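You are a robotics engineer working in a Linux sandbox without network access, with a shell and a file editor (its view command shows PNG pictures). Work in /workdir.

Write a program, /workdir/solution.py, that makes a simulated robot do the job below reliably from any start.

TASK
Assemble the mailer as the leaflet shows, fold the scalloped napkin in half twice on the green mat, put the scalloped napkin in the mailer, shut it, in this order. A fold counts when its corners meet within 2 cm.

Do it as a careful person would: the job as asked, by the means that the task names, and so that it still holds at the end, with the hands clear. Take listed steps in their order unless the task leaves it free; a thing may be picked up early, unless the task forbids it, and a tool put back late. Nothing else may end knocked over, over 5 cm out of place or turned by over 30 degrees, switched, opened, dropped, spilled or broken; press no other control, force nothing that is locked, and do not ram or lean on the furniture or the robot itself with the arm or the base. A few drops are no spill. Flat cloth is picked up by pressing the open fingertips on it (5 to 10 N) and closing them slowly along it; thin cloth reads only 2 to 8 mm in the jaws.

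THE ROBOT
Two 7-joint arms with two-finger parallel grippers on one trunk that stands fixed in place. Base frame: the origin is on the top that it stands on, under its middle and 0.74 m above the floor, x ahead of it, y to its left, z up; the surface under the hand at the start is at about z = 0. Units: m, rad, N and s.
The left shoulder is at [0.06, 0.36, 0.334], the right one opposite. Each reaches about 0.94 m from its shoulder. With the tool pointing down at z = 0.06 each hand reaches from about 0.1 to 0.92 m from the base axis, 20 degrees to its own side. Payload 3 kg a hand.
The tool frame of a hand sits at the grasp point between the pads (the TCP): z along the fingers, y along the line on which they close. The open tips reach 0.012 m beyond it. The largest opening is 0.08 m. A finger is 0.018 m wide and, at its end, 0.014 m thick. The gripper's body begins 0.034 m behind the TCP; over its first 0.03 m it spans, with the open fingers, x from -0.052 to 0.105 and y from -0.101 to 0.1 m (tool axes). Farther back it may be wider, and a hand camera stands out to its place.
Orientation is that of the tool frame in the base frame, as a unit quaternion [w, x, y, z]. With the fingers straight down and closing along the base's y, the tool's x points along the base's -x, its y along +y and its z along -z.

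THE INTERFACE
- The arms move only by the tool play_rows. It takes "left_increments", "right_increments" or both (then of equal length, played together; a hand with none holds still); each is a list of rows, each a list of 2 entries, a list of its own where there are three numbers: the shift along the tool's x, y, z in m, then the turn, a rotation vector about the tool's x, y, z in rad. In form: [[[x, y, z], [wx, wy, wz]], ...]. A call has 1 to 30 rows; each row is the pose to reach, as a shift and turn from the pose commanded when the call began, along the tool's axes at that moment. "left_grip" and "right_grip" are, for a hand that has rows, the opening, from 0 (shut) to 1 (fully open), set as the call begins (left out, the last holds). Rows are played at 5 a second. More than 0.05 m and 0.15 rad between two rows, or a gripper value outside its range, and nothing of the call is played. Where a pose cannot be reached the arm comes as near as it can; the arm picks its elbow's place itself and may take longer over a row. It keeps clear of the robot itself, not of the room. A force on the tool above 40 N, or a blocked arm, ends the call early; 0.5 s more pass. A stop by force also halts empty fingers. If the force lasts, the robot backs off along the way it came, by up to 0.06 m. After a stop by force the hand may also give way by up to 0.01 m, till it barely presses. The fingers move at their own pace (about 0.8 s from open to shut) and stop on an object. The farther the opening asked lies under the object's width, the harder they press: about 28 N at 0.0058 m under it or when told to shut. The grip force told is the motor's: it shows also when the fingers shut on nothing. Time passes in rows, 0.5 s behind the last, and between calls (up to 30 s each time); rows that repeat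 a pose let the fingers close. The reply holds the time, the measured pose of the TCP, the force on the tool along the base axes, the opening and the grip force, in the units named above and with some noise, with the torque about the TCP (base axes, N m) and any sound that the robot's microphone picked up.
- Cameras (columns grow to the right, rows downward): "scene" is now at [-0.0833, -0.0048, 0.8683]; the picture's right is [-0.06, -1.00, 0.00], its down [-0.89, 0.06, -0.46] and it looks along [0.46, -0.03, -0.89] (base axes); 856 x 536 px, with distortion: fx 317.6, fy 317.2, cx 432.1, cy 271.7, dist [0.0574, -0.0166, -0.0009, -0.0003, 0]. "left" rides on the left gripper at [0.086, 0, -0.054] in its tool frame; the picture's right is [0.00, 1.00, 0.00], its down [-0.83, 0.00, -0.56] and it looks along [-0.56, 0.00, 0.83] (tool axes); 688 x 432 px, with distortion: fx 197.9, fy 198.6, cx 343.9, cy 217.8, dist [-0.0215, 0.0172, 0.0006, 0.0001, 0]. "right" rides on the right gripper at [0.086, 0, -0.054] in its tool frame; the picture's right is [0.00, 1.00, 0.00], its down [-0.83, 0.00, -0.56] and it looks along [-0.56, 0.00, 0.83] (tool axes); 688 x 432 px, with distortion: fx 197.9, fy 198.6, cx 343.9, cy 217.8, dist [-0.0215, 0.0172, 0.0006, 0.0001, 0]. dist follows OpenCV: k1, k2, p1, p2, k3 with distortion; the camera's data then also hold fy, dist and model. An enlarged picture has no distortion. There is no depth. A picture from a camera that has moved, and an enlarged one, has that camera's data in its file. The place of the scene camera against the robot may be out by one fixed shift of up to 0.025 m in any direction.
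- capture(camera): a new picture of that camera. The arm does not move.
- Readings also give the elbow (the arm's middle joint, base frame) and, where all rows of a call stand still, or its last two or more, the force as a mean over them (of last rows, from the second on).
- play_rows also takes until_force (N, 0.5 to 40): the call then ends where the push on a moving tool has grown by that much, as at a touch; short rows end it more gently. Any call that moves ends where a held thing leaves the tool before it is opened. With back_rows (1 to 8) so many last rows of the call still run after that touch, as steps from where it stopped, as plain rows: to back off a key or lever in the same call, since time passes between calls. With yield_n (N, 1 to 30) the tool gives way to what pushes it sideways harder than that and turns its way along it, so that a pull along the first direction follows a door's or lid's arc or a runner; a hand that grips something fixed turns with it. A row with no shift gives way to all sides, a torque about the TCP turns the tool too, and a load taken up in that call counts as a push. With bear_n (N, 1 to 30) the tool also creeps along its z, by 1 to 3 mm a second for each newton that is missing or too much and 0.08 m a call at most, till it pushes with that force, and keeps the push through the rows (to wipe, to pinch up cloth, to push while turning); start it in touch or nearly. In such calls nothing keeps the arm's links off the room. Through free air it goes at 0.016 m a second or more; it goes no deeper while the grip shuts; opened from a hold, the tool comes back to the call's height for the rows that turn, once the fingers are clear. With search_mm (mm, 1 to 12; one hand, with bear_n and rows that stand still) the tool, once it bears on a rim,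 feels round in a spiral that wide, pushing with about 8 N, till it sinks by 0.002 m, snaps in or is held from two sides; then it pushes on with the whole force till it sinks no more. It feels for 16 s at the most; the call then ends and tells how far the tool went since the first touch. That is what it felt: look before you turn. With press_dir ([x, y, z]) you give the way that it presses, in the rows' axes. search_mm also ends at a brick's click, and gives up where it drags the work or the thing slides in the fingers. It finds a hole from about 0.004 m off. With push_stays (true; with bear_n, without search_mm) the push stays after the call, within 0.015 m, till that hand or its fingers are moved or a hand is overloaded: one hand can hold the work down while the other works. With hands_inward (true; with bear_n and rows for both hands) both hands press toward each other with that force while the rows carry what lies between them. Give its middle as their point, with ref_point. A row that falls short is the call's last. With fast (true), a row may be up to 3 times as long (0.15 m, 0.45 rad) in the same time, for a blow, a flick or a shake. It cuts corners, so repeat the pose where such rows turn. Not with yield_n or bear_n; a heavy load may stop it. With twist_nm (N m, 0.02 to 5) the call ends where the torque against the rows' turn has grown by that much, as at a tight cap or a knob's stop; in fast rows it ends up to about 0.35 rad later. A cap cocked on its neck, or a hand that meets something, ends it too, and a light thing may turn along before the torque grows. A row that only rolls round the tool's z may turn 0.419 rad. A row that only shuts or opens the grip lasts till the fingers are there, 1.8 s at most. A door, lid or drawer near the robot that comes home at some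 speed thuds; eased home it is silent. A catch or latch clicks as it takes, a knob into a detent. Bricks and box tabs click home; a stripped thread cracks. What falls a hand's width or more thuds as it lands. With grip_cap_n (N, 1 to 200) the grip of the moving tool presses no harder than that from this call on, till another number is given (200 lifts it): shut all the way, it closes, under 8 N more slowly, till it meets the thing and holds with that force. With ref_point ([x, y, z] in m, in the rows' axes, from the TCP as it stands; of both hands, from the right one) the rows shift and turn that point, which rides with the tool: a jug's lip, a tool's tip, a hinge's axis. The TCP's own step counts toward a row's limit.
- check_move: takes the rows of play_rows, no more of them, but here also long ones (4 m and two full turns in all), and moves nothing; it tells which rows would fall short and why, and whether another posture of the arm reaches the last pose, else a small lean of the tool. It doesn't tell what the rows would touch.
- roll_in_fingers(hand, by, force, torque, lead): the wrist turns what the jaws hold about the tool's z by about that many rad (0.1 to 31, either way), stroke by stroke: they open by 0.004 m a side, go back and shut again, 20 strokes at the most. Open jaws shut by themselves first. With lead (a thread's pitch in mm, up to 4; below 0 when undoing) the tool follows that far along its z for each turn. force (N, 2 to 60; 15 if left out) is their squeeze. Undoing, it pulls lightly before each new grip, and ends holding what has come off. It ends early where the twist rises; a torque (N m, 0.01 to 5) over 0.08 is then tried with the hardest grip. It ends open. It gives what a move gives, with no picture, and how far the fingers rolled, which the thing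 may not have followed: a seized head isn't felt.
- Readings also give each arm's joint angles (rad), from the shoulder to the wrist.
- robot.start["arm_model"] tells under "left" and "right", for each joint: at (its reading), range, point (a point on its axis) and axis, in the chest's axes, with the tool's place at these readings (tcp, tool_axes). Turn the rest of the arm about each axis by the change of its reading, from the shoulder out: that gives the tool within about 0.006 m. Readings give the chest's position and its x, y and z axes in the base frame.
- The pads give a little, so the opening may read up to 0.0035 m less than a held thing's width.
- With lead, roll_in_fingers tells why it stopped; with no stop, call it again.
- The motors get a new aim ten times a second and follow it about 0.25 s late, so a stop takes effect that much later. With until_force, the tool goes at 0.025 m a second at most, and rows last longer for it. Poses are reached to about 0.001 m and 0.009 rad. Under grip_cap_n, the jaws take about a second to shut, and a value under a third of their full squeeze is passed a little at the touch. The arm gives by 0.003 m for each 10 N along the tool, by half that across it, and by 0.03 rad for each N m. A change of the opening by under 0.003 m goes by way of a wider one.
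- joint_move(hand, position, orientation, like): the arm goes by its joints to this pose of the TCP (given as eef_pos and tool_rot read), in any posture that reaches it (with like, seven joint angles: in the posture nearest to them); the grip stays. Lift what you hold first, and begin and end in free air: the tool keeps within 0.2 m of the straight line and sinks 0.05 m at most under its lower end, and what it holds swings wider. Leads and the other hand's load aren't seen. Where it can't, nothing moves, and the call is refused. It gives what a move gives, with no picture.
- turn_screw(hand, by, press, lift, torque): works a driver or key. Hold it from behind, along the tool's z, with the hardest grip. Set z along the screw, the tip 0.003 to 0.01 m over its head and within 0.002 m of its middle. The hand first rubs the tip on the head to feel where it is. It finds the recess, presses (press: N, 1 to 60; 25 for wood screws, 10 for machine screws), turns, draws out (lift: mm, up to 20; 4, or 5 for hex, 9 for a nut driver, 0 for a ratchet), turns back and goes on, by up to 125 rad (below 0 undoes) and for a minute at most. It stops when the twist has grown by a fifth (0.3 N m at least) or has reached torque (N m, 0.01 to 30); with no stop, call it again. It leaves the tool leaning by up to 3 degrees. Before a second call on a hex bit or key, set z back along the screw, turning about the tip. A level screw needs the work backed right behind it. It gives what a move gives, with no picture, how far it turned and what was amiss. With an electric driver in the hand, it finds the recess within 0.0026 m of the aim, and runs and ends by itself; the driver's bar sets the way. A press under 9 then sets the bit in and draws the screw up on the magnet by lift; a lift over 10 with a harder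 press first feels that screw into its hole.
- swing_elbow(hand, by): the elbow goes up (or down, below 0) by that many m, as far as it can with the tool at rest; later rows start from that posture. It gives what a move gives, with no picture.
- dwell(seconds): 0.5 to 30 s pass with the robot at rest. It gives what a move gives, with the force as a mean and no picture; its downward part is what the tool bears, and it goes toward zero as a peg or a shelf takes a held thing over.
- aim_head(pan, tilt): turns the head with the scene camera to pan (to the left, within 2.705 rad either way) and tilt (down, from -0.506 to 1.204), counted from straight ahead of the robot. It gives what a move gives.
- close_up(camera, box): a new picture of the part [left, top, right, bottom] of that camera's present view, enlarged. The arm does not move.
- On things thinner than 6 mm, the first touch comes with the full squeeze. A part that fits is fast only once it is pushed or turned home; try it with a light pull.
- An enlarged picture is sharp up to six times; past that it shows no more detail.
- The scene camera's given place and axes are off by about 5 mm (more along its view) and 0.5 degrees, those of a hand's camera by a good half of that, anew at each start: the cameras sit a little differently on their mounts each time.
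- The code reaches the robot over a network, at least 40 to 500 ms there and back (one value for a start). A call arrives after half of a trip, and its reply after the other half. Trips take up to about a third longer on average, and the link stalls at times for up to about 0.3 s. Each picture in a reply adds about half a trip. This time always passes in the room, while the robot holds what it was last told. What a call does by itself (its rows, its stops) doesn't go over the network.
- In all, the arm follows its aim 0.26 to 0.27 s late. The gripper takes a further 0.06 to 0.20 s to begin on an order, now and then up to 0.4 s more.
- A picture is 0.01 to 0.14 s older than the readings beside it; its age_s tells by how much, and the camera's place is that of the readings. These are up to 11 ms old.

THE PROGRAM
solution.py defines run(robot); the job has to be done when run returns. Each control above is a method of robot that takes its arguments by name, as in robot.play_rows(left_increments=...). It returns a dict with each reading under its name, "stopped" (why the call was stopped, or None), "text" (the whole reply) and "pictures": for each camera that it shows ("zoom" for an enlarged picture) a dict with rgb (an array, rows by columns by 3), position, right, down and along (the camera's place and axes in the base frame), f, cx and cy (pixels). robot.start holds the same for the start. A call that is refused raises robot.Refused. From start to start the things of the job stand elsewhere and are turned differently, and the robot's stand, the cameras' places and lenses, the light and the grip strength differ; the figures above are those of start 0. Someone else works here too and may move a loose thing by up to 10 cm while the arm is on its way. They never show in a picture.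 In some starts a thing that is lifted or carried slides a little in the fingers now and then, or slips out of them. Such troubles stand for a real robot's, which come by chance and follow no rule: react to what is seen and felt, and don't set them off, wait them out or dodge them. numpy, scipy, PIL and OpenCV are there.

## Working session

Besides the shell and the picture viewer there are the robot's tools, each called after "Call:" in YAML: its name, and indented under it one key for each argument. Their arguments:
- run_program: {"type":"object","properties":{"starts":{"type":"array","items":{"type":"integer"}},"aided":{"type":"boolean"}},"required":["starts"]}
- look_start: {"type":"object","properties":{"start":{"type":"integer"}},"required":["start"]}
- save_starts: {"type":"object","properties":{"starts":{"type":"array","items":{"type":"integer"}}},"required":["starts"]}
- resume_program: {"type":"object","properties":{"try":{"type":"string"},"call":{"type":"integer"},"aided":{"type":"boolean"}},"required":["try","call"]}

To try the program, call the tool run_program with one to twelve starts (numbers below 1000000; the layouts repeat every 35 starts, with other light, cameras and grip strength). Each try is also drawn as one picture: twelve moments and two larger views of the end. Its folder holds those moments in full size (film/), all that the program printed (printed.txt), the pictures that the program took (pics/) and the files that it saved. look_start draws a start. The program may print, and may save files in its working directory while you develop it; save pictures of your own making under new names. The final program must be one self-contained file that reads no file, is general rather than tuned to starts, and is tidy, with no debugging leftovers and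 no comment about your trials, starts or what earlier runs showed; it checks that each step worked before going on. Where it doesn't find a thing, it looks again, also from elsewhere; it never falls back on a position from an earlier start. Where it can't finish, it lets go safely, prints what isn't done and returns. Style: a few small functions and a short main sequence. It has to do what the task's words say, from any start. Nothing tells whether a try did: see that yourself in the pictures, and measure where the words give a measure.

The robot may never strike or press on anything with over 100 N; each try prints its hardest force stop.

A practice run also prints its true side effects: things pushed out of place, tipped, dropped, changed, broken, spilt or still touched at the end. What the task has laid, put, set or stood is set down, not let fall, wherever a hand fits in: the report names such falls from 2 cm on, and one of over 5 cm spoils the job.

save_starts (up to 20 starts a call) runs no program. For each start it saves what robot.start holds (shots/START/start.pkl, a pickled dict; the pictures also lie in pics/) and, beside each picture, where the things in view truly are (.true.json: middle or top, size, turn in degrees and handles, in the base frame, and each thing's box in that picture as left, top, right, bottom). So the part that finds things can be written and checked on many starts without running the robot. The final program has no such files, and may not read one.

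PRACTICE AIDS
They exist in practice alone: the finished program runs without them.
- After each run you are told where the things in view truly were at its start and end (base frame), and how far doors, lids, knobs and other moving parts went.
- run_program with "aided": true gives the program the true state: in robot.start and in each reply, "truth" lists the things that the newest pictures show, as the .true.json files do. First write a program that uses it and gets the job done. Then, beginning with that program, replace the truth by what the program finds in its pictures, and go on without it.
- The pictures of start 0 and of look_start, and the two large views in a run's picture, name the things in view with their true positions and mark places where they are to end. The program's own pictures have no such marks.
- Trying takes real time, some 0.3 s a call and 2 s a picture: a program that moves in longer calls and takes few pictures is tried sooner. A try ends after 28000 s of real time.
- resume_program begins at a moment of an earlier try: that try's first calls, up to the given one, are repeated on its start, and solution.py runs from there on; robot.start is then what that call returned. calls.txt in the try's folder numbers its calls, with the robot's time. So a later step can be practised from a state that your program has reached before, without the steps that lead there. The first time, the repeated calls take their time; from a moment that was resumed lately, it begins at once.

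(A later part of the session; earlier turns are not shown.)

Call:
run_program:
  starts: [0,1,2,3,4,5,6,7,8,9,10,22]
  aided: true

```text
start 0: the program ran to its end; ended at 102 s after 56 calls; force stops 1, the hardest at 40 N; side effects: none; picture: runs/064_start0/film.png
truly, at the start (base frame, m): mailer middle [0.413, -0.335, 0.002], turned 133.0 degrees; scalloped napkin middle [0.366, 0.079, 0.003], its own corners [[0.237, 0.201, 0.004], [0.243, -0.044, 0.004], [0.49, -0.039, 0.004], [0.484, 0.205, 0.004]], 100% lying open; green mat top [0.37, 0.08, 0.003], turned -90.0 degrees; mailer inside top [0.41, -0.338, 0.003], turned 133.0 degrees; mailer leaflet middle [0.647, 0.063, 0.133], turned -90.0 degrees; mailer left outer wall middle [0.497, -0.425, 0.002], turned to 0.0 degrees (shut 90.0, open 0.0); mailer front wall middle [0.494, -0.26, 0.002], turned to 0.0 degrees (shut 90.0, open 0.0); mailer back wall middle [0.332, -0.41, 0.002], turned to -0.0 degrees (shut 90.0, open 0.0); mailer left wall top middle [0.515, -0.445, 0.002], turned to 0.0 degrees (shut 90.0, open 0.0); mailer right outer wall middle [0.33, -0.245, 0.002], turned to 0.0 degrees (shut 90.0, open 0.0); mailer left inner wall middle [0.534, -0.464, 0.002], turned to 0.0 degrees (shut 90.0, open 0.0); mailer left front ear middle [0.584, -0.358, 0.002], turned to -0.0 degrees (shut 90.0, open 0.0); mailer left back ear middle [0.425, -0.507, 0.002], turned to 0.0 degrees (shut 90.0, open 0.0); mailer right wall top middle [0.311, -0.225, 0.002], turned to 0.0 degrees (shut 90.0, open 0.0); mailer right front ear middle [0.402, -0.163, 0.002], turned to -0.0 degrees (shut 90.0, open 0.0); mailer right back ear middle [0.242, -0.312, 0.002], turned to 0.0 degrees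 (shut 90.0, open 0.0)
truly, at the end (base frame, m): mailer middle [0.413, -0.335, 0.002], turned 133.0 degrees; scalloped napkin middle [0.43, 0.027, 0.012], its own corners [[0.472, 0.088, 0.004], [0.47, -0.037, 0.004], [0.498, -0.007, 0.004], [0.456, -0.012, 0.01]], 28% lying open; green mat top [0.37, 0.08, 0.003], turned -90.0 degrees; mailer inside top [0.41, -0.338, 0.003], turned 133.0 degrees; mailer right front ear middle [0.402, -0.163, 0.002], turned to -0.0 degrees (shut 90.0, open 0.0); mailer front wall middle [0.494, -0.26, 0.002], turned to 0.0 degrees (shut 90.0, open 0.0); mailer right outer wall middle [0.33, -0.245, 0.002], turned to 0.0 degrees (shut 90.0, open 0.0); mailer right wall top middle [0.311, -0.225, 0.002], turned to 0.0 degrees (shut 90.0, open 0.0); mailer right inner wall middle [0.293, -0.206, 0.002], turned to 0.0 degrees (shut 90.0, open 0.0); round seal middle [0.437, 0.375, 0.05], turned -90.0 degrees; seal block middle [0.465, 0.375, 0.025], turned -90.0 degrees; teal hemmed napkin middle [0.294, 0.386, 0.002], its own corners [[0.229, 0.443, 0.001], [0.228, 0.438, 0.002], [0.233, 0.439, 0.003], [0.234, 0.441, 0.003]], 27% lying open; mailer right back ear middle [0.242, -0.312, 0.002], turned to 0.0 degrees (shut 90.0, open 0.0); purple hemmed napkin middle [0.454, 0.531, 0.002], its own corners [[0.391, 0.591, 0.001], [0.39, 0.585, 0.002], [0.395, 0.586, 0.003], [0.396, 0.588, 0.003]], 27% lying open; mailer left front ear middle [0.584, -0.358, 0.002], turned to -0.0 degrees (shut 90.0, open 0.0); green hemmed napkin middle [0.289, 0.546, 0.002], its own corners [[0.231, 0.61, 0.001], [0.229, 0.604, 0.002], [0.234, 0.605, 0.003], [0.235, 0.607, 0.003]], 27% lying open
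truly, parts that move: mailer left outer wall turns from 90 (shut) to 0 (open) degrees: 0 at the start, 0 to 0 on the way, 0 at the end; mailer front wall turns from 90 (shut) to 0 (open) degrees: 0 at the start, 0 to 0 on the way, 0 at the end; mailer back wall turns from 90 (shut) to 0 (open) degrees: -0 at the start, -0 to -0 on the way, -0 at the end; mailer left wall top turns from 90 (shut) to 0 (open) degrees: 0 at the start, 0 to 0 on the way, 0 at the end; mailer right outer wall turns from 90 (shut) to 0 (open) degrees: 0 at the start, 0 to 0 on the way, 0 at the end; mailer left inner wall turns from 90 (shut) to 0 (open) degrees: 0 at the start, 0 to 0 on the way, 0 at the end; mailer left front ear turns from 90 (shut) to 0 (open) degrees: -0 at the start, -0 to -0 on the way, -0 at the end; mailer left back ear turns from 90 (shut) to 0 (open) degrees: 0 at the start, 0 to 0 on the way, 0 at the end
variant ('P', 28, 'P', 36, 6, 40)
r5 z-2.9/0.0 F16 P>F4 w1.8 w1.8 | l6 z-2.8/0.0 F17 STOP  1 (le w1.5 | 
#36 half [[92,124,4],[96,-120,4],[94,-123,5],[91,122,5]] span 247
r6 z-4.1/-0.5 F5 P>F4 w6.7 w6.7 | 
#56 quarter [[102,8,4],[100,-117,4],[128,-87,4],[86,-92,10]] span 125
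stops #25 pinch:6

start 1: the program ran to its end; ended at 105 s after 59 calls; force stops 3, the hardest at 40 N; side effects: none; picture: runs/064_start1/film.png
truly, at the start (base frame, m): mailer middle [0.314, -0.428, 0.002], turned 114.0 degrees; scalloped napkin middle [0.366, 0.029, 0.003], its own corners [[0.238, 0.151, 0.004], [0.244, -0.094, 0.004], [0.49, -0.089, 0.004], [0.484, 0.155, 0.004]], 100% lying open; green mat top [0.37, 0.03, 0.003], turned -90.0 degrees; mailer inside top [0.31, -0.429, 0.003], turned 114.0 degrees; mailer leaflet middle [0.628, 0.073, 0.133], turned -91.0 degrees; mailer front wall middle [0.415, -0.384, 0.002], turned to 0.0 degrees (shut 90.0, open 0.0); mailer right outer wall middle [0.265, -0.316, 0.002], turned to 0.0 degrees (shut 90.0, open 0.0); mailer right front ear middle [0.361, -0.261, 0.002], turned to -0.0 degrees (shut 90.0, open 0.0); mailer left outer wall middle [0.363, -0.54, 0.002], turned to 0.0 degrees (shut 90.0, open 0.0); mailer right wall top middle [0.254, -0.29, 0.002], turned to 0.0 degrees (shut 90.0, open 0.0); mailer left front ear middle [0.468, -0.507, 0.002], turned to -0.0 degrees (shut 90.0, open 0.0); mailer back wall middle [0.213, -0.472, 0.002], turned to -0.0 degrees (shut 90.0, open 0.0); mailer left wall top middle [0.374, -0.565, 0.002], turned to 0.0 degrees (shut 90.0, open 0.0); mailer right inner wall middle [0.243, -0.266, 0.002], turned to 0.0 degrees (shut 90.0, open 0.0); mailer left inner wall middle [0.385, -0.59, 0.002], turned to 0.0 degrees (shut 90.0, open 0.0); mailer right back ear middle [0.16, -0.349, 0.002], turned to 0.0 degrees (shut 90.0, open 0.0)
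truly, at the end (base frame, m): mailer middle [0.314, -0.428, 0.002], turned 114.0 degrees; scalloped napkin middle [0.428, -0.026, 0.012], its own corners [[0.465, 0.035, 0.004], [0.465, -0.09, 0.004], [0.471, -0.074, 0.005], [0.459, -0.068, 0.009]], 26% lying open; green mat top [0.37, 0.03, 0.003], turned -90.0 degrees; mailer inside top [0.31, -0.429, 0.003], turned 114.0 degrees; mailer right front ear middle [0.361, -0.261, 0.002], turned to -0.0 degrees (shut 90.0, open 0.0); round seal middle [0.437, 0.325, 0.05], turned -90.0 degrees; mailer front wall middle [0.415, -0.384, 0.002], turned to 0.0 degrees (shut 90.0, open 0.0); mailer right wall top middle [0.254, -0.29, 0.002], turned to 0.0 degrees (shut 90.0, open 0.0); mailer right outer wall middle [0.265, -0.316, 0.002], turned to 0.0 degrees (shut 90.0, open 0.0); mailer right inner wall middle [0.243, -0.266, 0.002], turned to 0.0 degrees (shut 90.0, open 0.0); seal block middle [0.465, 0.325, 0.025], turned -90.0 degrees; teal hemmed napkin middle [0.294, 0.336, 0.002], its own corners [[0.229, 0.393, 0.001], [0.228, 0.388, 0.002], [0.233, 0.389, 0.003], [0.234, 0.391, 0.003]], 27% lying open; purple hemmed napkin middle [0.454, 0.481, 0.002], its own corners [[0.391, 0.541, 0.001], [0.39, 0.535, 0.002], [0.395, 0.536, 0.003], [0.396, 0.538, 0.003]], 27% lying open; green hemmed napkin middle [0.289, 0.496, 0.002], its own corners [[0.231, 0.56, 0.001], [0.229, 0.554, 0.002], [0.234, 0.555, 0.003], [0.235, 0.557, 0.003]], 27% lying open; mailer right back ear middle [0.16, -0.349, 0.002], turned to 0.0 degrees (shut 90.0, open 0.0); mailer left front ear middle [0.468, -0.507, 0.002], turned to -0.0 degrees (shut 90.0, open 0.0)
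truly, parts that move: mailer front wall turns from 90 (shut) to 0 (open) degrees: 0 at the start, 0 to 0 on the way, 0 at the end; mailer right outer wall turns from 90 (shut) to 0 (open) degrees: 0 at the start, 0 to 0 on the way, 0 at the end; mailer right front ear turns from 90 (shut) to 0 (open) degrees: -0 at the start, -0 to -0 on the way, -0 at the end; mailer left outer wall turns from 90 (shut) to 0 (open) degrees: 0 at the start, 0 to 0 on the way, 0 at the end; mailer right wall top turns from 90 (shut) to 0 (open) degrees: 0 at the start, 0 to 0 on the way, 0 at the end; mailer left front ear turns from 90 (shut) to 0 (open) degrees: -0 at the start, -0 to -0 on the way, -0 at the end; mailer back wall turns from 90 (shut) to 0 (open) degrees: -0 at the start, -0 to -0 on the way, -0 at the end; mailer left wall top turns from 90 (shut) to 0 (open) degrees: 0 at the start, 0 to 0 on the way, 0 at the end
variant ('S', 28, 'S', 36, 6, 40)
r5 z-2.1/0.0 F7 STOP  2 (ri w1.7 | l2 z-0.2/0.1 F7 STOP  1 (le w1.7 | 
#36 half [[89,122,4],[96,-122,4],[94,-126,5],[90,119,5]] span 248
r5 z-3.0/-0.6 F6 S>F4 w8.4 w8.3 | 
#59 quarter [[95,5,4],[95,-120,4],[101,-104,5],[89,-98,9]] span 125
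stops #12 touch:3 #17 pinch:9 #25 pinch:9

start 2: the program ran to its end; ended at 101 s after 50 calls; force stops 2, the hardest at 40 N; side effects: none; picture: runs/064_start2/film.png
truly, at the start (base frame, m): mailer middle [0.329, -0.228, 0.002], turned 70.0 degrees; scalloped napkin middle [0.366, 0.179, 0.003], its own corners [[0.238, 0.3, 0.004], [0.243, 0.056, 0.004], [0.49, 0.06, 0.004], [0.484, 0.305, 0.004]], 100% lying open; green mat top [0.37, 0.18, 0.003], turned -90.0 degrees; mailer inside top [0.325, -0.227, 0.003], turned 70.0 degrees; mailer leaflet middle [0.628, 0.223, 0.133], turned -88.0 degrees; mailer front wall middle [0.433, -0.266, 0.002], turned to 0.0 degrees (shut 90.0, open 0.0); mailer left front ear middle [0.385, -0.391, 0.002], turned to -0.0 degrees (shut 90.0, open 0.0); mailer right front ear middle [0.478, -0.14, 0.002], turned to -0.0 degrees (shut 90.0, open 0.0); mailer left outer wall middle [0.287, -0.343, 0.002], turned to 0.0 degrees (shut 90.0, open 0.0); mailer right outer wall middle [0.371, -0.113, 0.002], turned to 0.0 degrees (shut 90.0, open 0.0); mailer left wall top middle [0.277, -0.369, 0.002], turned to 0.0 degrees (shut 90.0, open 0.0); mailer right wall top middle [0.381, -0.087, 0.002], turned to 0.0 degrees (shut 90.0, open 0.0); mailer left inner wall middle [0.268, -0.394, 0.002], turned to 0.0 degrees (shut 90.0, open 0.0); round seal middle [0.437, 0.475, 0.05], turned -90.0 degrees; mailer right inner wall middle [0.39, -0.062, 0.002], turned to 0.0 degrees (shut 90.0, open 0.0); seal block middle [0.465, 0.475, 0.025], turned -90.0 degrees
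truly, at the end (base frame, m): mailer middle [0.329, -0.228, 0.002], turned 70.0 degrees; scalloped napkin middle [0.425, 0.125, 0.012], its own corners [[0.464, 0.18, 0.004], [0.467, 0.062, 0.004], [0.473, 0.082, 0.004], [0.442, 0.081, 0.007]], 26% lying open; green mat top [0.37, 0.18, 0.003], turned -90.0 degrees; mailer inside top [0.325, -0.227, 0.003], turned 70.0 degrees; mailer right inner wall middle [0.39, -0.062, 0.002], turned to 0.0 degrees (shut 90.0, open 0.0); mailer right wall top middle [0.381, -0.087, 0.002], turned to 0.0 degrees (shut 90.0, open 0.0); mailer right outer wall middle [0.371, -0.113, 0.002], turned to 0.0 degrees (shut 90.0, open 0.0); mailer right front ear middle [0.478, -0.14, 0.002], turned to -0.0 degrees (shut 90.0, open 0.0); mailer right back ear middle [0.273, -0.065, 0.002], turned to 0.0 degrees (shut 90.0, open 0.0); round seal middle [0.437, 0.475, 0.05], turned -90.0 degrees; mailer front wall middle [0.433, -0.266, 0.002], turned to 0.0 degrees (shut 90.0, open 0.0); seal block middle [0.465, 0.475, 0.025], turned -90.0 degrees; teal hemmed napkin middle [0.295, 0.485, 0.002], its own corners [[0.229, 0.543, 0.001], [0.228, 0.538, 0.002], [0.233, 0.538, 0.003], [0.234, 0.541, 0.003]], 27% lying open; mailer back wall middle [0.225, -0.19, 0.002], turned to -0.0 degrees (shut 90.0, open 0.0); purple hemmed napkin middle [0.455, 0.63, 0.002], its own corners [[0.391, 0.691, 0.001], [0.39, 0.685, 0.002], [0.395, 0.686, 0.003], [0.396, 0.688, 0.003]], 27% lying open; green hemmed napkin middle [0.29, 0.646, 0.002], its own corners [[0.231, 0.71, 0.001], [0.229, 0.704, 0.002], [0.234, 0.705, 0.003], [0.235, 0.707, 0.003]], 27% lying open
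truly, parts that move: mailer front wall turns from 90 (shut) to 0 (open) degrees: 0 at the start, 0 to 0 on the way, 0 at the end; mailer left front ear turns from 90 (shut) to 0 (open) degrees: -0 at the start, -0 to -0 on the way, -0 at the end; mailer right front ear turns from 90 (shut) to 0 (open) degrees: -0 at the start, -0 to -0 on the way, -0 at the end; mailer left outer wall turns from 90 (shut) to 0 (open) degrees: 0 at the start, 0 to 0 on the way, 0 at the end; mailer right outer wall turns from 90 (shut) to 0 (open) degrees: 0 at the start, 0 to 0 on the way, 0 at the end; mailer left wall top turns from 90 (shut) to 0 (open) degrees: 0 at the start, 0 to 0 on the way, 0 at the end; mailer right wall top turns from 90 (shut) to 0 (open) degrees: 0 at the start, 0 to 0 on the way, 0 at the end; mailer left inner wall turns from 90 (shut) to 0 (open) degrees: 0 at the start, 0 to 0 on the way, 0 at the end
variant ('B', 28, 'B', 36, 6, 40)
r4 z-2.4/0.1 F5 B>F5 w2.0 w1.8 | STOP  2 (le w1.5 | 
#31 half [[90,124,4],[95,-121,4],[92,-126,5],[91,119,5]] span 250
r5 z-3.8/-0.7 F6 B>F6 w6.4 w5.7 | 
#50 quarter [[94,0,4],[97,-118,4],[103,-98,4],[72,-99,7]] span 118
stops #20 touch:3 #21 touch:3

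start 3: the program ran to its end; ended at 158 s after 92 calls; force stops 0; side effects: none; picture: runs/064_start3/film.png
truly, at the start (base frame, m): mailer middle [0.299, -0.195, 0.002], turned 82.0 degrees; scalloped napkin middle [0.366, 0.179, 0.003], its own corners [[0.238, 0.3, 0.004], [0.243, 0.056, 0.004], [0.49, 0.06, 0.004], [0.484, 0.305, 0.004]], 100% lying open; green mat top [0.37, 0.18, 0.003], turned -90.0 degrees; mailer inside top [0.295, -0.194, 0.003], turned 82.0 degrees; mailer leaflet middle [0.642, 0.195, 0.133], turned -91.0 degrees; mailer front wall middle [0.408, -0.211, 0.002], turned to 0.0 degrees (shut 90.0, open 0.0); mailer left front ear middle [0.388, -0.343, 0.002], turned to -0.0 degrees (shut 90.0, open 0.0); round seal middle [0.437, 0.475, 0.05], turned -90.0 degrees; mailer right front ear middle [0.427, -0.078, 0.002], turned to -0.0 degrees (shut 90.0, open 0.0); mailer left outer wall middle [0.282, -0.316, 0.002], turned to 0.0 degrees (shut 90.0, open 0.0); seal block middle [0.465, 0.475, 0.025], turned -90.0 degrees; mailer left wall top middle [0.278, -0.343, 0.002], turned to 0.0 degrees (shut 90.0, open 0.0); mailer left inner wall middle [0.274, -0.37, 0.002], turned to 0.0 degrees (shut 90.0, open 0.0); mailer right outer wall middle [0.317, -0.074, 0.002], turned to 0.0 degrees (shut 90.0, open 0.0); mailer right wall top middle [0.321, -0.046, 0.002], turned to 0.0 degrees (shut 90.0, open 0.0); mailer right inner wall middle [0.325, -0.02, 0.002], turned to 0.0 degrees (shut 90.0, open 0.0)
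truly, at the end (base frame, m): mailer middle [0.299, -0.195, 0.002], turned 82.0 degrees; scalloped napkin middle [0.37, 0.229, 0.014], its own corners [[0.433, 0.218, 0.004], [0.425, 0.196, 0.004], [0.428, 0.193, 0.004], [0.421, 0.229, 0.004]], 22% lying open; green mat top [0.37, 0.18, 0.003], turned -90.0 degrees; mailer inside top [0.295, -0.194, 0.003], turned 82.0 degrees; mailer right front ear middle [0.427, -0.078, 0.002], turned to -0.0 degrees (shut 90.0, open 0.0); mailer right wall top middle [0.321, -0.046, 0.002], turned to 0.0 degrees (shut 90.0, open 0.0); mailer right outer wall middle [0.317, -0.074, 0.002], turned to 0.0 degrees (shut 90.0, open 0.0); mailer right inner wall middle [0.325, -0.02, 0.002], turned to 0.0 degrees (shut 90.0, open 0.0); mailer front wall middle [0.408, -0.211, 0.002], turned to 0.0 degrees (shut 90.0, open 0.0); round seal middle [0.437, 0.475, 0.05], turned -90.0 degrees; seal block middle [0.465, 0.475, 0.025], turned -90.0 degrees; teal hemmed napkin middle [0.295, 0.485, 0.002], its own corners [[0.229, 0.543, 0.001], [0.228, 0.538, 0.002], [0.233, 0.538, 0.003], [0.234, 0.541, 0.003]], 27% lying open; mailer right back ear middle [0.21, -0.047, 0.002], turned to 0.0 degrees (shut 90.0, open 0.0); purple hemmed napkin middle [0.455, 0.63, 0.002], its own corners [[0.391, 0.691, 0.001], [0.39, 0.685, 0.002], [0.395, 0.686, 0.003], [0.396, 0.688, 0.003]], 27% lying open; green hemmed napkin middle [0.29, 0.646, 0.002], its own corners [[0.231, 0.71, 0.001], [0.229, 0.704, 0.002], [0.234, 0.705, 0.003], [0.235, 0.707, 0.003]], 27% lying open; mailer back wall middle [0.19, -0.179, 0.002], turned to -0.0 degrees (shut 90.0, open 0.0)
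truly, parts that move: mailer front wall turns from 90 (shut) to 0 (open) degrees: 0 at the start, 0 to 0 on the way, 0 at the end; mailer left front ear turns from 90 (shut) to 0 (open) degrees: -0 at the start, -0 to -0 on the way, -0 at the end; mailer right front ear turns from 90 (shut) to 0 (open) degrees: -0 at the start, -0 to -0 on the way, -0 at the end; mailer left outer wall turns from 90 (shut) to 0 (open) degrees: 0 at the start, 0 to 0 on the way, 0 at the end; mailer left wall top turns from 90 (shut) to 0 (open) degrees: 0 at the start, 0 to 0 on the way, 0 at the end; mailer left inner wall turns from 90 (shut) to 0 (open) degrees: 0 at the start, 0 to 0 on the way, 0 at the end; mailer right outer wall turns from 90 (shut) to 0 (open) degrees: 0 at the start, 0 to 0 on the way, 0 at the end; mailer right wall top turns from 90 (shut) to 0 (open) degrees: 0 at the start, 0 to 0 on the way, 0 at the end
variant ('K', 28, 'K', 44, 6, 40)
r3 z-0.7/0.2 F6 K>F5 w2.0 w1.7 | l2 z-0.2/0.1 F5 K>F4 w1.9 w1.8 | 
#29 half [[89,128,4],[99,-117,4],[99,-119,5],[86,126,5]] span 247
r6 z-4.0/-0.5 F6 K>F6 w2.5 w2.4 | 
#49 quarter [[108,-93,4],[90,-97,5],[95,-95,6],[100,-55,4]] span 43
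r5 z-1.9/0.3 F7 K>F5 w3.0 w2.9 | 
#68 laid [[73,-19,4],[55,-20,5],[58,-18,6],[52,39,4]] span 62
r6 z-1.2/0.1 F2 r2 z0.6/0.4 F2 
#92 fenced [[63,38,4],[55,16,4],[58,13,4],[51,49,4]] span 37
stops

start 4: the program ran to its end; ended at 97 s after 55 calls; force stops 1, the hardest at 40 N; side effects: none; picture: runs/064_start4/film.png
truly, at the start (base frame, m): mailer middle [0.274, -0.28, 0.002], turned -156.0 degrees; scalloped napkin middle [0.316, 0.129, 0.003], its own corners [[0.187, 0.251, 0.004], [0.193, 0.006, 0.004], [0.44, 0.011, 0.004], [0.434, 0.255, 0.004]], 100% lying open; green mat top [0.32, 0.13, 0.003], turned -90.0 degrees; mailer inside top [0.275, -0.283, 0.003], turned -156.0 degrees; mailer leaflet middle [0.594, 0.118, 0.133], turned -89.0 degrees; mailer left lid wing middle [0.46, -0.443, 0.002], turned to 0.0 degrees (shut 90.0, open 0.0); mailer left back ear middle [0.44, -0.325, 0.002], turned to 0.0 degrees (shut 90.0, open 0.0); mailer left inner wall middle [0.435, -0.208, 0.002], turned to 0.0 degrees (shut 90.0, open 0.0); mailer left wall top middle [0.411, -0.219, 0.002], turned to 0.0 degrees (shut 90.0, open 0.0); mailer lid middle [0.362, -0.48, 0.002], turned to 0.0 degrees (shut 90.0, open 0.0); mailer left outer wall middle [0.386, -0.23, 0.002], turned to 0.0 degrees (shut 90.0, open 0.0); mailer back wall middle [0.318, -0.381, 0.002], turned to -0.0 degrees (shut 90.0, open 0.0); mailer tuck flap middle [0.405, -0.577, 0.002], turned to 0.0 degrees (shut 90.0, open 0.0); mailer left front ear middle [0.352, -0.125, 0.002], turned to -0.0 degrees (shut 90.0, open 0.0); mailer right lid wing middle [0.269, -0.528, 0.002], turned to 0.0 degrees (shut 90.0, open 0.0)
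truly, at the end (base frame, m): mailer middle [0.274, -0.28, 0.002], turned -156.0 degrees; scalloped napkin middle [0.372, 0.082, 0.01], its own corners [[0.42, 0.154, 0.004], [0.428, 0.021, 0.004], [0.421, 0.038, 0.005], [0.418, 0.038, 0.004]], 27% lying open; green mat top [0.32, 0.13, 0.003], turned -90.0 degrees; mailer inside top [0.275, -0.283, 0.003], turned -156.0 degrees; mailer left front ear middle [0.352, -0.125, 0.002], turned to -0.0 degrees (shut 90.0, open 0.0); mailer left inner wall middle [0.435, -0.208, 0.002], turned to 0.0 degrees (shut 90.0, open 0.0); mailer left wall top middle [0.411, -0.219, 0.002], turned to 0.0 degrees (shut 90.0, open 0.0); mailer left outer wall middle [0.386, -0.23, 0.002], turned to 0.0 degrees (shut 90.0, open 0.0); round seal middle [0.387, 0.425, 0.05], turned -90.0 degrees; seal block middle [0.415, 0.425, 0.025], turned -90.0 degrees; mailer front wall middle [0.229, -0.179, 0.002], turned to 0.0 degrees (shut 90.0, open 0.0); mailer left back ear middle [0.44, -0.325, 0.002], turned to 0.0 degrees (shut 90.0, open 0.0); teal hemmed napkin middle [0.244, 0.436, 0.002], its own corners [[0.179, 0.493, 0.001], [0.178, 0.488, 0.002], [0.183, 0.489, 0.003], [0.184, 0.491, 0.003]], 27% lying open; purple hemmed napkin middle [0.404, 0.581, 0.002], its own corners [[0.341, 0.641, 0.001], [0.34, 0.635, 0.002], [0.345, 0.636, 0.003], [0.345, 0.638, 0.003]], 27% lying open; mailer leaflet middle [0.594, 0.118, 0.133], turned -89.0 degrees; green hemmed napkin middle [0.239, 0.596, 0.002], its own corners [[0.181, 0.66, 0.001], [0.179, 0.654, 0.002], [0.184, 0.655, 0.003], [0.185, 0.657, 0.003]], 27% lying open
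truly, parts that move: mailer left lid wing turns from 90 (shut) to 0 (open) degrees: 0 at the start, 0 to 0 on the way, 0 at the end; mailer left back ear turns from 90 (shut) to 0 (open) degrees: 0 at the start, 0 to 0 on the way, 0 at the end; mailer left inner wall turns from 90 (shut) to 0 (open) degrees: 0 at the start, 0 to 0 on the way, 0 at the end; mailer left wall top turns from 90 (shut) to 0 (open) degrees: 0 at the start, 0 to 0 on the way, 0 at the end; mailer lid turns from 90 (shut) to 0 (open) degrees: 0 at the start, 0 to 0 on the way, 0 at the end; mailer left outer wall turns from 90 (shut) to 0 (open) degrees: 0 at the start, 0 to 0 on the way, 0 at the end; mailer back wall turns from 90 (shut) to 0 (open) degrees: -0 at the start, -0 to -0 on the way, -0 at the end; mailer tuck flap turns from 90 (shut) to 0 (open) degrees: 0 at the start, 0 to 0 on the way, 0 at the end
variant ('P', 24, 'S', 44, 9, 40)
r6 z-4.5/0.0 F4 STOP  4 (ri w2.0 | l3 z-1.4/0.1 F5 P>F5 w1.9 w1.6 | 
#33 half [[91,124,4],[97,-120,4],[104,-118,4],[87,126,5]] span 246
r4 z-2.3/-0.7 F8 S>F6 w1.9 w1.8 | 
#55 quarter [[100,24,4],[108,-109,4],[101,-92,5],[98,-92,4]] span 133
stops #16 pinch:6

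start 5: the program ran to its end; ended at 171 s after 100 calls; force stops 1, the hardest at 40 N; side effects: none; picture: runs/064_start5/film.png
truly, at the start (base frame, m): mailer middle [0.286, -0.244, 0.002], turned -179.0 degrees; scalloped napkin middle [0.366, 0.129, 0.003], its own corners [[0.238, 0.25, 0.004], [0.243, 0.006, 0.004], [0.49, 0.01, 0.004], [0.484, 0.255, 0.004]], 100% lying open; green mat top [0.37, 0.13, 0.003], turned -90.0 degrees; mailer inside top [0.286, -0.248, 0.003], turned -179.0 degrees; mailer leaflet middle [0.64, 0.131, 0.133], turned -88.0 degrees; mailer left back ear middle [0.422, -0.35, 0.002], turned to 0.0 degrees (shut 90.0, open 0.0); mailer left lid wing middle [0.396, -0.466, 0.002], turned to 0.0 degrees (shut 90.0, open 0.0); mailer left inner wall middle [0.463, -0.24, 0.002], turned to 0.0 degrees (shut 90.0, open 0.0); mailer left wall top middle [0.436, -0.24, 0.002], turned to 0.0 degrees (shut 90.0, open 0.0); mailer left outer wall middle [0.409, -0.241, 0.002], turned to 0.0 degrees (shut 90.0, open 0.0); mailer back wall middle [0.289, -0.355, 0.002], turned to -0.0 degrees (shut 90.0, open 0.0); round seal middle [0.437, 0.425, 0.05], turned -90.0 degrees; mailer lid middle [0.291, -0.463, 0.002], turned to 0.0 degrees (shut 90.0, open 0.0); seal block middle [0.465, 0.425, 0.025], turned -90.0 degrees; mailer left front ear middle [0.417, -0.132, 0.002], turned to -0.0 degrees (shut 90.0, open 0.0); mailer tuck flap middle [0.293, -0.569, 0.002], turned to 0.0 degrees (shut 90.0, open 0.0)
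truly, at the end (base frame, m): mailer middle [0.286, -0.244, 0.002], turned -179.0 degrees; scalloped napkin middle [0.367, 0.175, 0.009], its own corners [[0.433, 0.143, 0.004], [0.432, 0.125, 0.004], [0.435, 0.121, 0.004], [0.431, 0.167, 0.004]], 25% lying open; green mat top [0.37, 0.13, 0.003], turned -90.0 degrees; mailer inside top [0.286, -0.248, 0.003], turned -179.0 degrees; mailer left front ear middle [0.417, -0.132, 0.002], turned to -0.0 degrees (shut 90.0, open 0.0); mailer left wall top middle [0.436, -0.24, 0.002], turned to 0.0 degrees (shut 90.0, open 0.0); mailer left outer wall middle [0.409, -0.241, 0.002], turned to 0.0 degrees (shut 90.0, open 0.0); mailer left inner wall middle [0.463, -0.24, 0.002], turned to 0.0 degrees (shut 90.0, open 0.0); mailer front wall middle [0.284, -0.134, 0.002], turned to 0.0 degrees (shut 90.0, open 0.0); round seal middle [0.437, 0.425, 0.05], turned -90.0 degrees; seal block middle [0.465, 0.425, 0.025], turned -90.0 degrees; teal hemmed napkin middle [0.295, 0.435, 0.002], its own corners [[0.229, 0.493, 0.001], [0.228, 0.488, 0.002], [0.233, 0.488, 0.003], [0.234, 0.491, 0.003]], 27% lying open; mailer left back ear middle [0.422, -0.35, 0.002], turned to 0.0 degrees (shut 90.0, open 0.0); purple hemmed napkin middle [0.455, 0.58, 0.002], its own corners [[0.391, 0.641, 0.001], [0.39, 0.635, 0.002], [0.395, 0.636, 0.003], [0.396, 0.638, 0.003]], 27% lying open; green hemmed napkin middle [0.29, 0.596, 0.002], its own corners [[0.231, 0.66, 0.001], [0.229, 0.654, 0.002], [0.234, 0.655, 0.003], [0.235, 0.657, 0.003]], 27% lying open; mailer back wall middle [0.289, -0.355, 0.002], turned to -0.0 degrees (shut 90.0, open 0.0)
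truly, parts that move: mailer left back ear turns from 90 (shut) to 0 (open) degrees: 0 at the start, 0 to 0 on the way, 0 at the end; mailer left lid wing turns from 90 (shut) to 0 (open) degrees: 0 at the start, 0 to 0 on the way, 0 at the end; mailer left inner wall turns from 90 (shut) to 0 (open) degrees: 0 at the start, 0 to 0 on the way, 0 at the end; mailer left wall top turns from 90 (shut) to 0 (open) degrees: 0 at the start, 0 to 0 on the way, 0 at the end; mailer left outer wall turns from 90 (shut) to 0 (open) degrees: 0 at the start, 0 to 0 on the way, 0 at the end; mailer back wall turns from 90 (shut) to 0 (open) degrees: -0 at the start, -0 to -0 on the way, -0 at the end; mailer lid turns from 90 (shut) to 0 (open) degrees: 0 at the start, 0 to 0 on the way, 0 at the end; mailer left front ear turns from 90 (shut) to 0 (open) degrees: -0 at the start, -0 to -0 on the way, -0 at the end
variant ('S', 24, 'B', 44, 9, 40)
r4 z-2.5/-0.1 F5 S>F5 w1.5 w1.5 | l2 z-0.2/-0.1 F5 S>F2 w1.4 w1.4 | 
#39 half [[96,121,4],[92,-122,4],[95,-122,5],[93,123,5]] span 245
r5 z-3.8/-0.7 F8 B>F8 w7.1 w2.7 | 
#58 quarter [[97,-89,4],[96,-100,4],[98,-99,6],[95,-62,4]] span 38
r4 z-2.6/-0.1 F7 B>F9 w3.3 w3.3 | 
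#76 laid [[71,14,4],[66,-5,4],[68,-9,5],[61,37,4]] span 47
r4 z-0.5/-0.1 F2 r4 z-0.6/0.1 F3 STOP 
#100 fenced [[63,13,4],[62,-5,4],[65,-9,4],[61,37,4]] span 46
stops #95 fence:4

start 6: the program ran to its end; ended at 155 s after 92 calls; force stops 0; side effects: none; picture: runs/064_start6/film.png
truly, at the start (base frame, m): mailer middle [0.263, -0.292, 0.002], turned 84.0 degrees; scalloped napkin middle [0.316, 0.079, 0.003], its own corners [[0.188, 0.2, 0.004], [0.193, -0.044, 0.004], [0.44, -0.04, 0.004], [0.434, 0.205, 0.004]], 100% lying open; green mat top [0.32, 0.08, 0.003], turned -90.0 degrees; mailer inside top [0.259, -0.292, 0.003], turned 84.0 degrees; mailer leaflet middle [0.599, 0.01, 0.133], turned -90.0 degrees; mailer front wall middle [0.373, -0.304, 0.002], turned to 0.0 degrees (shut 90.0, open 0.0); mailer left front ear middle [0.358, -0.437, 0.002], turned to -0.0 degrees (shut 90.0, open 0.0); mailer right front ear middle [0.386, -0.171, 0.002], turned to -0.0 degrees (shut 90.0, open 0.0); mailer left outer wall middle [0.25, -0.414, 0.002], turned to 0.0 degrees (shut 90.0, open 0.0); mailer right inner wall middle [0.281, -0.117, 0.002], turned to 0.0 degrees (shut 90.0, open 0.0); mailer left wall top middle [0.247, -0.442, 0.002], turned to 0.0 degrees (shut 90.0, open 0.0); mailer right wall top middle [0.279, -0.143, 0.002], turned to 0.0 degrees (shut 90.0, open 0.0); mailer left inner wall middle [0.245, -0.468, 0.002], turned to 0.0 degrees (shut 90.0, open 0.0); mailer right outer wall middle [0.276, -0.171, 0.002], turned to 0.0 degrees (shut 90.0, open 0.0); mailer back wall middle [0.153, -0.281, 0.002], turned to -0.0 degrees (shut 90.0, open 0.0)
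truly, at the end (base frame, m): mailer middle [0.263, -0.292, 0.002], turned 84.0 degrees; scalloped napkin middle [0.329, 0.147, 0.007], its own corners [[0.417, 0.134, 0.004], [0.406, 0.125, 0.008], [0.402, 0.141, 0.017], [0.38, 0.161, 0.004]], 28% lying open; green mat top [0.32, 0.08, 0.003], turned -90.0 degrees; mailer inside top [0.259, -0.292, 0.003], turned 84.0 degrees; mailer right front ear middle [0.386, -0.171, 0.002], turned to -0.0 degrees (shut 90.0, open 0.0); round seal middle [0.387, 0.375, 0.05], turned -90.0 degrees; mailer front wall middle [0.373, -0.304, 0.002], turned to 0.0 degrees (shut 90.0, open 0.0); mailer right wall top middle [0.279, -0.143, 0.002], turned to 0.0 degrees (shut 90.0, open 0.0); mailer right outer wall middle [0.276, -0.171, 0.002], turned to 0.0 degrees (shut 90.0, open 0.0); mailer right inner wall middle [0.281, -0.117, 0.002], turned to 0.0 degrees (shut 90.0, open 0.0); seal block middle [0.415, 0.375, 0.025], turned -90.0 degrees; mailer leaflet middle [0.599, 0.01, 0.133], turned -90.0 degrees; teal hemmed napkin middle [0.245, 0.385, 0.002], its own corners [[0.179, 0.443, 0.001], [0.178, 0.438, 0.002], [0.183, 0.438, 0.003], [0.184, 0.441, 0.003]], 27% lying open; purple hemmed napkin middle [0.405, 0.53, 0.002], its own corners [[0.341, 0.591, 0.001], [0.34, 0.585, 0.002], [0.345, 0.586, 0.003], [0.346, 0.588, 0.003]], 27% lying open; mailer right back ear middle [0.168, -0.148, 0.002], turned to 0.0 degrees (shut 90.0, open 0.0); green hemmed napkin middle [0.24, 0.546, 0.002], its own corners [[0.181, 0.61, 0.001], [0.179, 0.604, 0.002], [0.184, 0.605, 0.003], [0.185, 0.607, 0.003]], 27% lying open
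truly, parts that move: mailer front wall turns from 90 (shut) to 0 (open) degrees: 0 at the start, 0 to 0 on the way, 0 at the end; mailer left front ear turns from 90 (shut) to 0 (open) degrees: -0 at the start, -0 to -0 on the way, -0 at the end; mailer right front ear turns from 90 (shut) to 0 (open) degrees: -0 at the start, -0 to -0 on the way, -0 at the end; mailer left outer wall turns from 90 (shut) to 0 (open) degrees: 0 at the start, 0 to 0 on the way, 0 at the end; mailer right inner wall turns from 90 (shut) to 0 (open) degrees: 0 at the start, 0 to 0 on the way, 0 at the end; mailer left wall top turns from 90 (shut) to 0 (open) degrees: 0 at the start, 0 to 0 on the way, 0 at the end; mailer right wall top turns from 90 (shut) to 0 (open) degrees: 0 at the start, 0 to 0 on the way, 0 at the end; mailer left inner wall turns from 90 (shut) to 0 (open) degrees: 0 at the start, 0 to 0 on the way, 0 at the end
variant ('B', 24, 'P', 44, 6, 25)
r3 z-1.2/0.0 F8 B>F1 w1.5 w1.5 | l3 z-0.7/0.1 F4 B>F5 w1.6 w1.6 | 
#31 half [[94,125,4],[96,-120,4],[95,-119,5],[87,125,5]] span 245
r6 z-4.3/-0.6 F7 P>F8 w2.6 w2.9 | 
#51 quarter [[124,-89,4],[115,-94,5],[117,-82,7],[121,-67,4]] span 28
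r4 z-2.5/-0.4 F7 P>F7 w5.5 w2.9 | 
#69 laid [[100,-1,4],[85,-5,10],[86,10,17],[69,36,4]] span 48
r4 z-0.6/0.2 F2 r3 z0.2/2.0 F2 
#92 fenced [[97,54,4],[86,45,8],[82,61,17],[60,81,4]] span 46
stops

start 7: the program ran to its end; ended at 163 s after 98 calls; force stops 0; side effects: none; picture: runs/064_start7/film.png
truly, at the start (base frame, m): mailer middle [0.352, -0.278, 0.002], turned 118.0 degrees; scalloped napkin middle [0.316, 0.129, 0.003], its own corners [[0.187, 0.251, 0.004], [0.193, 0.006, 0.004], [0.44, 0.011, 0.004], [0.434, 0.255, 0.004]], 100% lying open; green mat top [0.32, 0.13, 0.003], turned -90.0 degrees; mailer inside top [0.348, -0.28, 0.003], turned 118.0 degrees; mailer leaflet middle [0.582, 0.169, 0.133], turned -87.0 degrees; mailer left front ear middle [0.511, -0.345, 0.002], turned to -0.0 degrees (shut 90.0, open 0.0); mailer left outer wall middle [0.41, -0.386, 0.002], turned to 0.0 degrees (shut 90.0, open 0.0); mailer left wall top middle [0.422, -0.41, 0.002], turned to 0.0 degrees (shut 90.0, open 0.0); mailer left inner wall middle [0.435, -0.434, 0.002], turned to 0.0 degrees (shut 90.0, open 0.0); mailer front wall middle [0.449, -0.226, 0.002], turned to 0.0 degrees (shut 90.0, open 0.0); mailer left back ear middle [0.318, -0.447, 0.002], turned to 0.0 degrees (shut 90.0, open 0.0); mailer back wall middle [0.254, -0.33, 0.002], turned to -0.0 degrees (shut 90.0, open 0.0); mailer right front ear middle [0.386, -0.108, 0.002], turned to -0.0 degrees (shut 90.0, open 0.0); mailer right outer wall middle [0.295, -0.17, 0.002], turned to 0.0 degrees (shut 90.0, open 0.0); round seal middle [0.387, 0.425, 0.05], turned -90.0 degrees; seal block middle [0.415, 0.425, 0.025], turned -90.0 degrees
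truly, at the end (base frame, m): mailer middle [0.352, -0.278, 0.002], turned 118.0 degrees; scalloped napkin middle [0.322, 0.186, 0.01], its own corners [[0.383, 0.146, 0.004], [0.399, 0.145, 0.004], [0.405, 0.147, 0.004], [0.377, 0.15, 0.004]], 27% lying open; green mat top [0.32, 0.13, 0.003], turned -90.0 degrees; mailer inside top [0.348, -0.28, 0.003], turned 118.0 degrees; mailer right front ear middle [0.386, -0.108, 0.002], turned to -0.0 degrees (shut 90.0, open 0.0); mailer front wall middle [0.449, -0.226, 0.002], turned to 0.0 degrees (shut 90.0, open 0.0); round seal middle [0.387, 0.425, 0.05], turned -90.0 degrees; mailer right outer wall middle [0.295, -0.17, 0.002], turned to 0.0 degrees (shut 90.0, open 0.0); mailer right wall top middle [0.282, -0.146, 0.002], turned to 0.0 degrees (shut 90.0, open 0.0); mailer right inner wall middle [0.269, -0.122, 0.002], turned to 0.0 degrees (shut 90.0, open 0.0); seal block middle [0.415, 0.425, 0.025], turned -90.0 degrees; teal hemmed napkin middle [0.244, 0.436, 0.002], its own corners [[0.179, 0.493, 0.001], [0.178, 0.488, 0.002], [0.183, 0.489, 0.003], [0.184, 0.491, 0.003]], 27% lying open; purple hemmed napkin middle [0.404, 0.581, 0.002], its own corners [[0.341, 0.641, 0.001], [0.34, 0.635, 0.002], [0.345, 0.636, 0.003], [0.345, 0.638, 0.003]], 27% lying open; mailer left front ear middle [0.511, -0.345, 0.002], turned to -0.0 degrees (shut 90.0, open 0.0); mailer right back ear middle [0.193, -0.211, 0.002], turned to 0.0 degrees (shut 90.0, open 0.0); mailer left outer wall middle [0.41, -0.386, 0.002], turned to 0.0 degrees (shut 90.0, open 0.0)
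truly, parts that move: mailer left front ear turns from 90 (shut) to 0 (open) degrees: -0 at the start, -0 to -0 on the way, -0 at the end; mailer left outer wall turns from 90 (shut) to 0 (open) degrees: 0 at the start, 0 to 0 on the way, 0 at the end; mailer left wall top turns from 90 (shut) to 0 (open) degrees: 0 at the start, 0 to 0 on the way, 0 at the end; mailer left inner wall turns from 90 (shut) to 0 (open) degrees: 0 at the start, 0 to 0 on the way, 0 at the end; mailer front wall turns from 90 (shut) to 0 (open) degrees: 0 at the start, 0 to 0 on the way, 0 at the end; mailer left back ear turns from 90 (shut) to 0 (open) degrees: 0 at the start, 0 to 0 on the way, 0 at the end; mailer back wall turns from 90 (shut) to 0 (open) degrees: -0 at the start, -0 to -0 on the way, -0 at the end; mailer right front ear turns from 90 (shut) to 0 (open) degrees: -0 at the start, -0 to -0 on the way, -0 at the end
variant ('K', 24, 'K', 30, 9, 25)
r6 z-3.4/-0.4 F27 K>F7 w1.6 w1.6 | l4 z-2.1/0.0 F7 K>F9 w1.8 w1.6 | 
#34 half [[95,121,4],[94,-124,4],[99,-122,5],[87,122,5]] span 246
r6 z-4.5/-0.5 F9 K>F8 w2.1 w1.8 | 
#54 quarter [[97,-91,4],[108,-104,4],[117,-101,4],[103,-73,4]] span 31
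r6 z-4.5/-0.1 F9 K>F8 w3.1 w2.7 | 
#74 laid [[61,-10,4],[78,-19,4],[85,-17,4],[58,12,4]] span 40
r4 z-0.8/0.0 F2 r4 z-0.5/1.6 F2 
#98 fenced [[63,16,4],[79,15,4],[85,17,4],[57,20,4]] span 28
stops

start 8: the program ran to its end; ended at 98 s after 56 calls; force stops 2, the hardest at 40 N; side effects: none; picture: runs/064_start8/film.png
truly, at the start (base frame, m): mailer middle [0.394, -0.209, 0.002], turned 87.0 degrees; scalloped napkin middle [0.366, 0.229, 0.003], its own corners [[0.237, 0.351, 0.004], [0.243, 0.106, 0.004], [0.49, 0.111, 0.004], [0.484, 0.355, 0.004]], 100% lying open; green mat top [0.37, 0.23, 0.003], turned -90.0 degrees; mailer inside top [0.39, -0.209, 0.003], turned 87.0 degrees; mailer leaflet middle [0.631, 0.242, 0.133], turned -88.0 degrees; mailer front wall middle [0.505, -0.215, 0.002], turned to 0.0 degrees (shut 90.0, open 0.0); mailer left front ear middle [0.497, -0.349, 0.002], turned to -0.0 degrees (shut 90.0, open 0.0); mailer left outer wall middle [0.388, -0.331, 0.002], turned to 0.0 degrees (shut 90.0, open 0.0); mailer right front ear middle [0.511, -0.081, 0.002], turned to -0.0 degrees (shut 90.0, open 0.0); mailer left wall top middle [0.387, -0.359, 0.002], turned to 0.0 degrees (shut 90.0, open 0.0); mailer left inner wall middle [0.385, -0.386, 0.002], turned to 0.0 degrees (shut 90.0, open 0.0); mailer right outer wall middle [0.401, -0.087, 0.002], turned to 0.0 degrees (shut 90.0, open 0.0); mailer right wall top middle [0.402, -0.059, 0.002], turned to 0.0 degrees (shut 90.0, open 0.0); mailer back wall middle [0.284, -0.203, 0.002], turned to -0.0 degrees (shut 90.0, open 0.0); mailer right inner wall middle [0.404, -0.033, 0.002], turned to 0.0 degrees (shut 90.0, open 0.0); round seal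 middle [0.437, 0.525, 0.05], turned -90.0 degrees
truly, at the end (base frame, m): mailer middle [0.394, -0.209, 0.002], turned 87.0 degrees; scalloped napkin middle [0.423, 0.186, 0.011], its own corners [[0.475, 0.253, 0.005], [0.478, 0.124, 0.004], [0.482, 0.147, 0.004], [0.474, 0.152, 0.004]], 27% lying open; green mat top [0.37, 0.23, 0.003], turned -90.0 degrees; mailer inside top [0.39, -0.209, 0.003], turned 87.0 degrees; mailer right inner wall middle [0.404, -0.033, 0.002], turned to 0.0 degrees (shut 90.0, open 0.0); mailer right wall top middle [0.402, -0.059, 0.002], turned to 0.0 degrees (shut 90.0, open 0.0); mailer right outer wall middle [0.401, -0.087, 0.002], turned to 0.0 degrees (shut 90.0, open 0.0); mailer right front ear middle [0.511, -0.081, 0.002], turned to -0.0 degrees (shut 90.0, open 0.0); mailer right back ear middle [0.292, -0.07, 0.002], turned to 0.0 degrees (shut 90.0, open 0.0); round seal middle [0.437, 0.525, 0.05], turned -90.0 degrees; seal block middle [0.465, 0.525, 0.025], turned -90.0 degrees; teal hemmed napkin middle [0.294, 0.536, 0.002], its own corners [[0.229, 0.593, 0.001], [0.228, 0.588, 0.002], [0.233, 0.589, 0.003], [0.234, 0.591, 0.003]], 27% lying open; mailer front wall middle [0.505, -0.215, 0.002], turned to 0.0 degrees (shut 90.0, open 0.0); mailer back wall middle [0.284, -0.203, 0.002], turned to -0.0 degrees (shut 90.0, open 0.0); purple hemmed napkin middle [0.454, 0.681, 0.002], its own corners [[0.391, 0.741, 0.001], [0.39, 0.735, 0.002], [0.395, 0.736, 0.003], [0.395, 0.738, 0.003]], 27% lying open; green hemmed napkin middle [0.289, 0.696, 0.002], its own corners [[0.231, 0.76, 0.001], [0.229, 0.754, 0.002], [0.234, 0.755, 0.003], [0.235, 0.757, 0.003]], 27% lying open
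truly, parts that move: mailer front wall turns from 90 (shut) to 0 (open) degrees: 0 at the start, 0 to 0 on the way, 0 at the end; mailer left front ear turns from 90 (shut) to 0 (open) degrees: -0 at the start, -0 to -0 on the way, -0 at the end; mailer left outer wall turns from 90 (shut) to 0 (open) degrees: 0 at the start, 0 to 0 on the way, 0 at the end; mailer right front ear turns from 90 (shut) to 0 (open) degrees: -0 at the start, -0 to -0 on the way, -0 at the end; mailer left wall top turns from 90 (shut) to 0 (open) degrees: 0 at the start, 0 to 0 on the way, 0 at the end; mailer left inner wall turns from 90 (shut) to 0 (open) degrees: 0 at the start, 0 to 0 on the way, 0 at the end; mailer right outer wall turns from 90 (shut) to 0 (open) degrees: 0 at the start, 0 to 0 on the way, 0 at the end; mailer right wall top turns from 90 (shut) to 0 (open) degrees: 0 at the start, 0 to 0 on the way, 0 at the end
variant ('P', 28, 'S', 52, 6, 40)
r5 z-3.8/0.1 F6 P>F6 w2.1 w1.4 | STOP  2 (le w1.5 | 
#32 half [[94,125,4],[97,-120,4],[102,-122,5],[98,123,4]] span 247
r6 z-3.5/-0.4 F6 S>F6 w6.3 w2.0 | 
#56 quarter [[105,23,5],[108,-106,4],[112,-83,4],[104,-78,4]] span 129
stops #21 touch:3 #22 touch:3

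start 9: the program ran to its end; ended at 103 s after 60 calls; force stops 1, the hardest at 40 N; side effects: none; picture: runs/064_start9/film.png
truly, at the start (base frame, m): mailer middle [0.337, -0.364, 0.002], turned 120.0 degrees; scalloped napkin middle [0.316, 0.129, 0.003], its own corners [[0.187, 0.251, 0.004], [0.193, 0.006, 0.004], [0.44, 0.011, 0.004], [0.434, 0.255, 0.004]], 100% lying open; green mat top [0.32, 0.13, 0.003], turned -90.0 degrees; mailer inside top [0.333, -0.366, 0.003], turned 120.0 degrees; mailer leaflet middle [0.588, 0.126, 0.133], turned -91.0 degrees; mailer left inner wall middle [0.424, -0.518, 0.002], turned to 0.0 degrees (shut 90.0, open 0.0); mailer left wall top middle [0.411, -0.495, 0.002], turned to 0.0 degrees (shut 90.0, open 0.0); mailer left outer wall middle [0.397, -0.471, 0.002], turned to 0.0 degrees (shut 90.0, open 0.0); mailer left front ear middle [0.498, -0.427, 0.002], turned to -0.0 degrees (shut 90.0, open 0.0); mailer left back ear middle [0.308, -0.534, 0.002], turned to 0.0 degrees (shut 90.0, open 0.0); mailer front wall middle [0.433, -0.31, 0.002], turned to 0.0 degrees (shut 90.0, open 0.0); mailer back wall middle [0.24, -0.419, 0.002], turned to -0.0 degrees (shut 90.0, open 0.0); mailer right outer wall middle [0.276, -0.258, 0.002], turned to 0.0 degrees (shut 90.0, open 0.0); mailer lid middle [0.146, -0.472, 0.002], turned to 0.0 degrees (shut 90.0, open 0.0); mailer right front ear middle [0.366, -0.194, 0.002], turned to -0.0 degrees (shut 90.0, open 0.0); mailer right wall top middle [0.263, -0.234, 0.002], turned to 0.0 degrees (shut 90.0, open 0.0)
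truly, at the end (base frame, m): mailer middle [0.337, -0.364, 0.002], turned 120.0 degrees; scalloped napkin middle [0.374, 0.095, 0.011], its own corners [[0.456, 0.172, 0.006], [0.426, 0.022, 0.004], [0.448, 0.053, 0.004], [0.42, 0.05, 0.004]], 33% lying open; green mat top [0.32, 0.13, 0.003], turned -90.0 degrees; mailer inside top [0.333, -0.366, 0.003], turned 120.0 degrees; mailer right front ear middle [0.366, -0.194, 0.002], turned to -0.0 degrees (shut 90.0, open 0.0); round seal middle [0.387, 0.425, 0.05], turned -90.0 degrees; seal block middle [0.415, 0.425, 0.025], turned -90.0 degrees; mailer front wall middle [0.433, -0.31, 0.002], turned to 0.0 degrees (shut 90.0, open 0.0); mailer right inner wall middle [0.25, -0.21, 0.002], turned to 0.0 degrees (shut 90.0, open 0.0); mailer right wall top middle [0.263, -0.234, 0.002], turned to 0.0 degrees (shut 90.0, open 0.0); mailer right outer wall middle [0.276, -0.258, 0.002], turned to 0.0 degrees (shut 90.0, open 0.0); teal hemmed napkin middle [0.244, 0.436, 0.002], its own corners [[0.179, 0.493, 0.001], [0.178, 0.488, 0.002], [0.183, 0.489, 0.003], [0.184, 0.491, 0.003]], 27% lying open; purple hemmed napkin middle [0.404, 0.581, 0.002], its own corners [[0.341, 0.641, 0.001], [0.34, 0.635, 0.002], [0.345, 0.636, 0.003], [0.345, 0.638, 0.003]], 27% lying open; mailer leaflet middle [0.588, 0.126, 0.133], turned -91.0 degrees; green hemmed napkin middle [0.239, 0.596, 0.002], its own corners [[0.181, 0.66, 0.001], [0.179, 0.654, 0.002], [0.184, 0.655, 0.003], [0.185, 0.657, 0.003]], 27% lying open; mailer right back ear middle [0.176, -0.302, 0.002], turned to 0.0 degrees (shut 90.0, open 0.0)
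truly, parts that move: mailer left inner wall turns from 90 (shut) to 0 (open) degrees: 0 at the start, 0 to 0 on the way, 0 at the end; mailer left wall top turns from 90 (shut) to 0 (open) degrees: 0 at the start, 0 to 0 on the way, 0 at the end; mailer left outer wall turns from 90 (shut) to 0 (open) degrees: 0 at the start, 0 to 0 on the way, 0 at the end; mailer left front ear turns from 90 (shut) to 0 (open) degrees: -0 at the start, -0 to -0 on the way, -0 at the end; mailer left back ear turns from 90 (shut) to 0 (open) degrees: 0 at the start, 0 to 0 on the way, 0 at the end; mailer front wall turns from 90 (shut) to 0 (open) degrees: 0 at the start, 0 to 0 on the way, 0 at the end; mailer back wall turns from 90 (shut) to 0 (open) degrees: -0 at the start, -0 to -0 on the way, -0 at the end; mailer right outer wall turns from 90 (shut) to 0 (open) degrees: 0 at the start, 0 to 0 on the way, 0 at the end
variant ('S', 28, 'B', 52, 6, 25)
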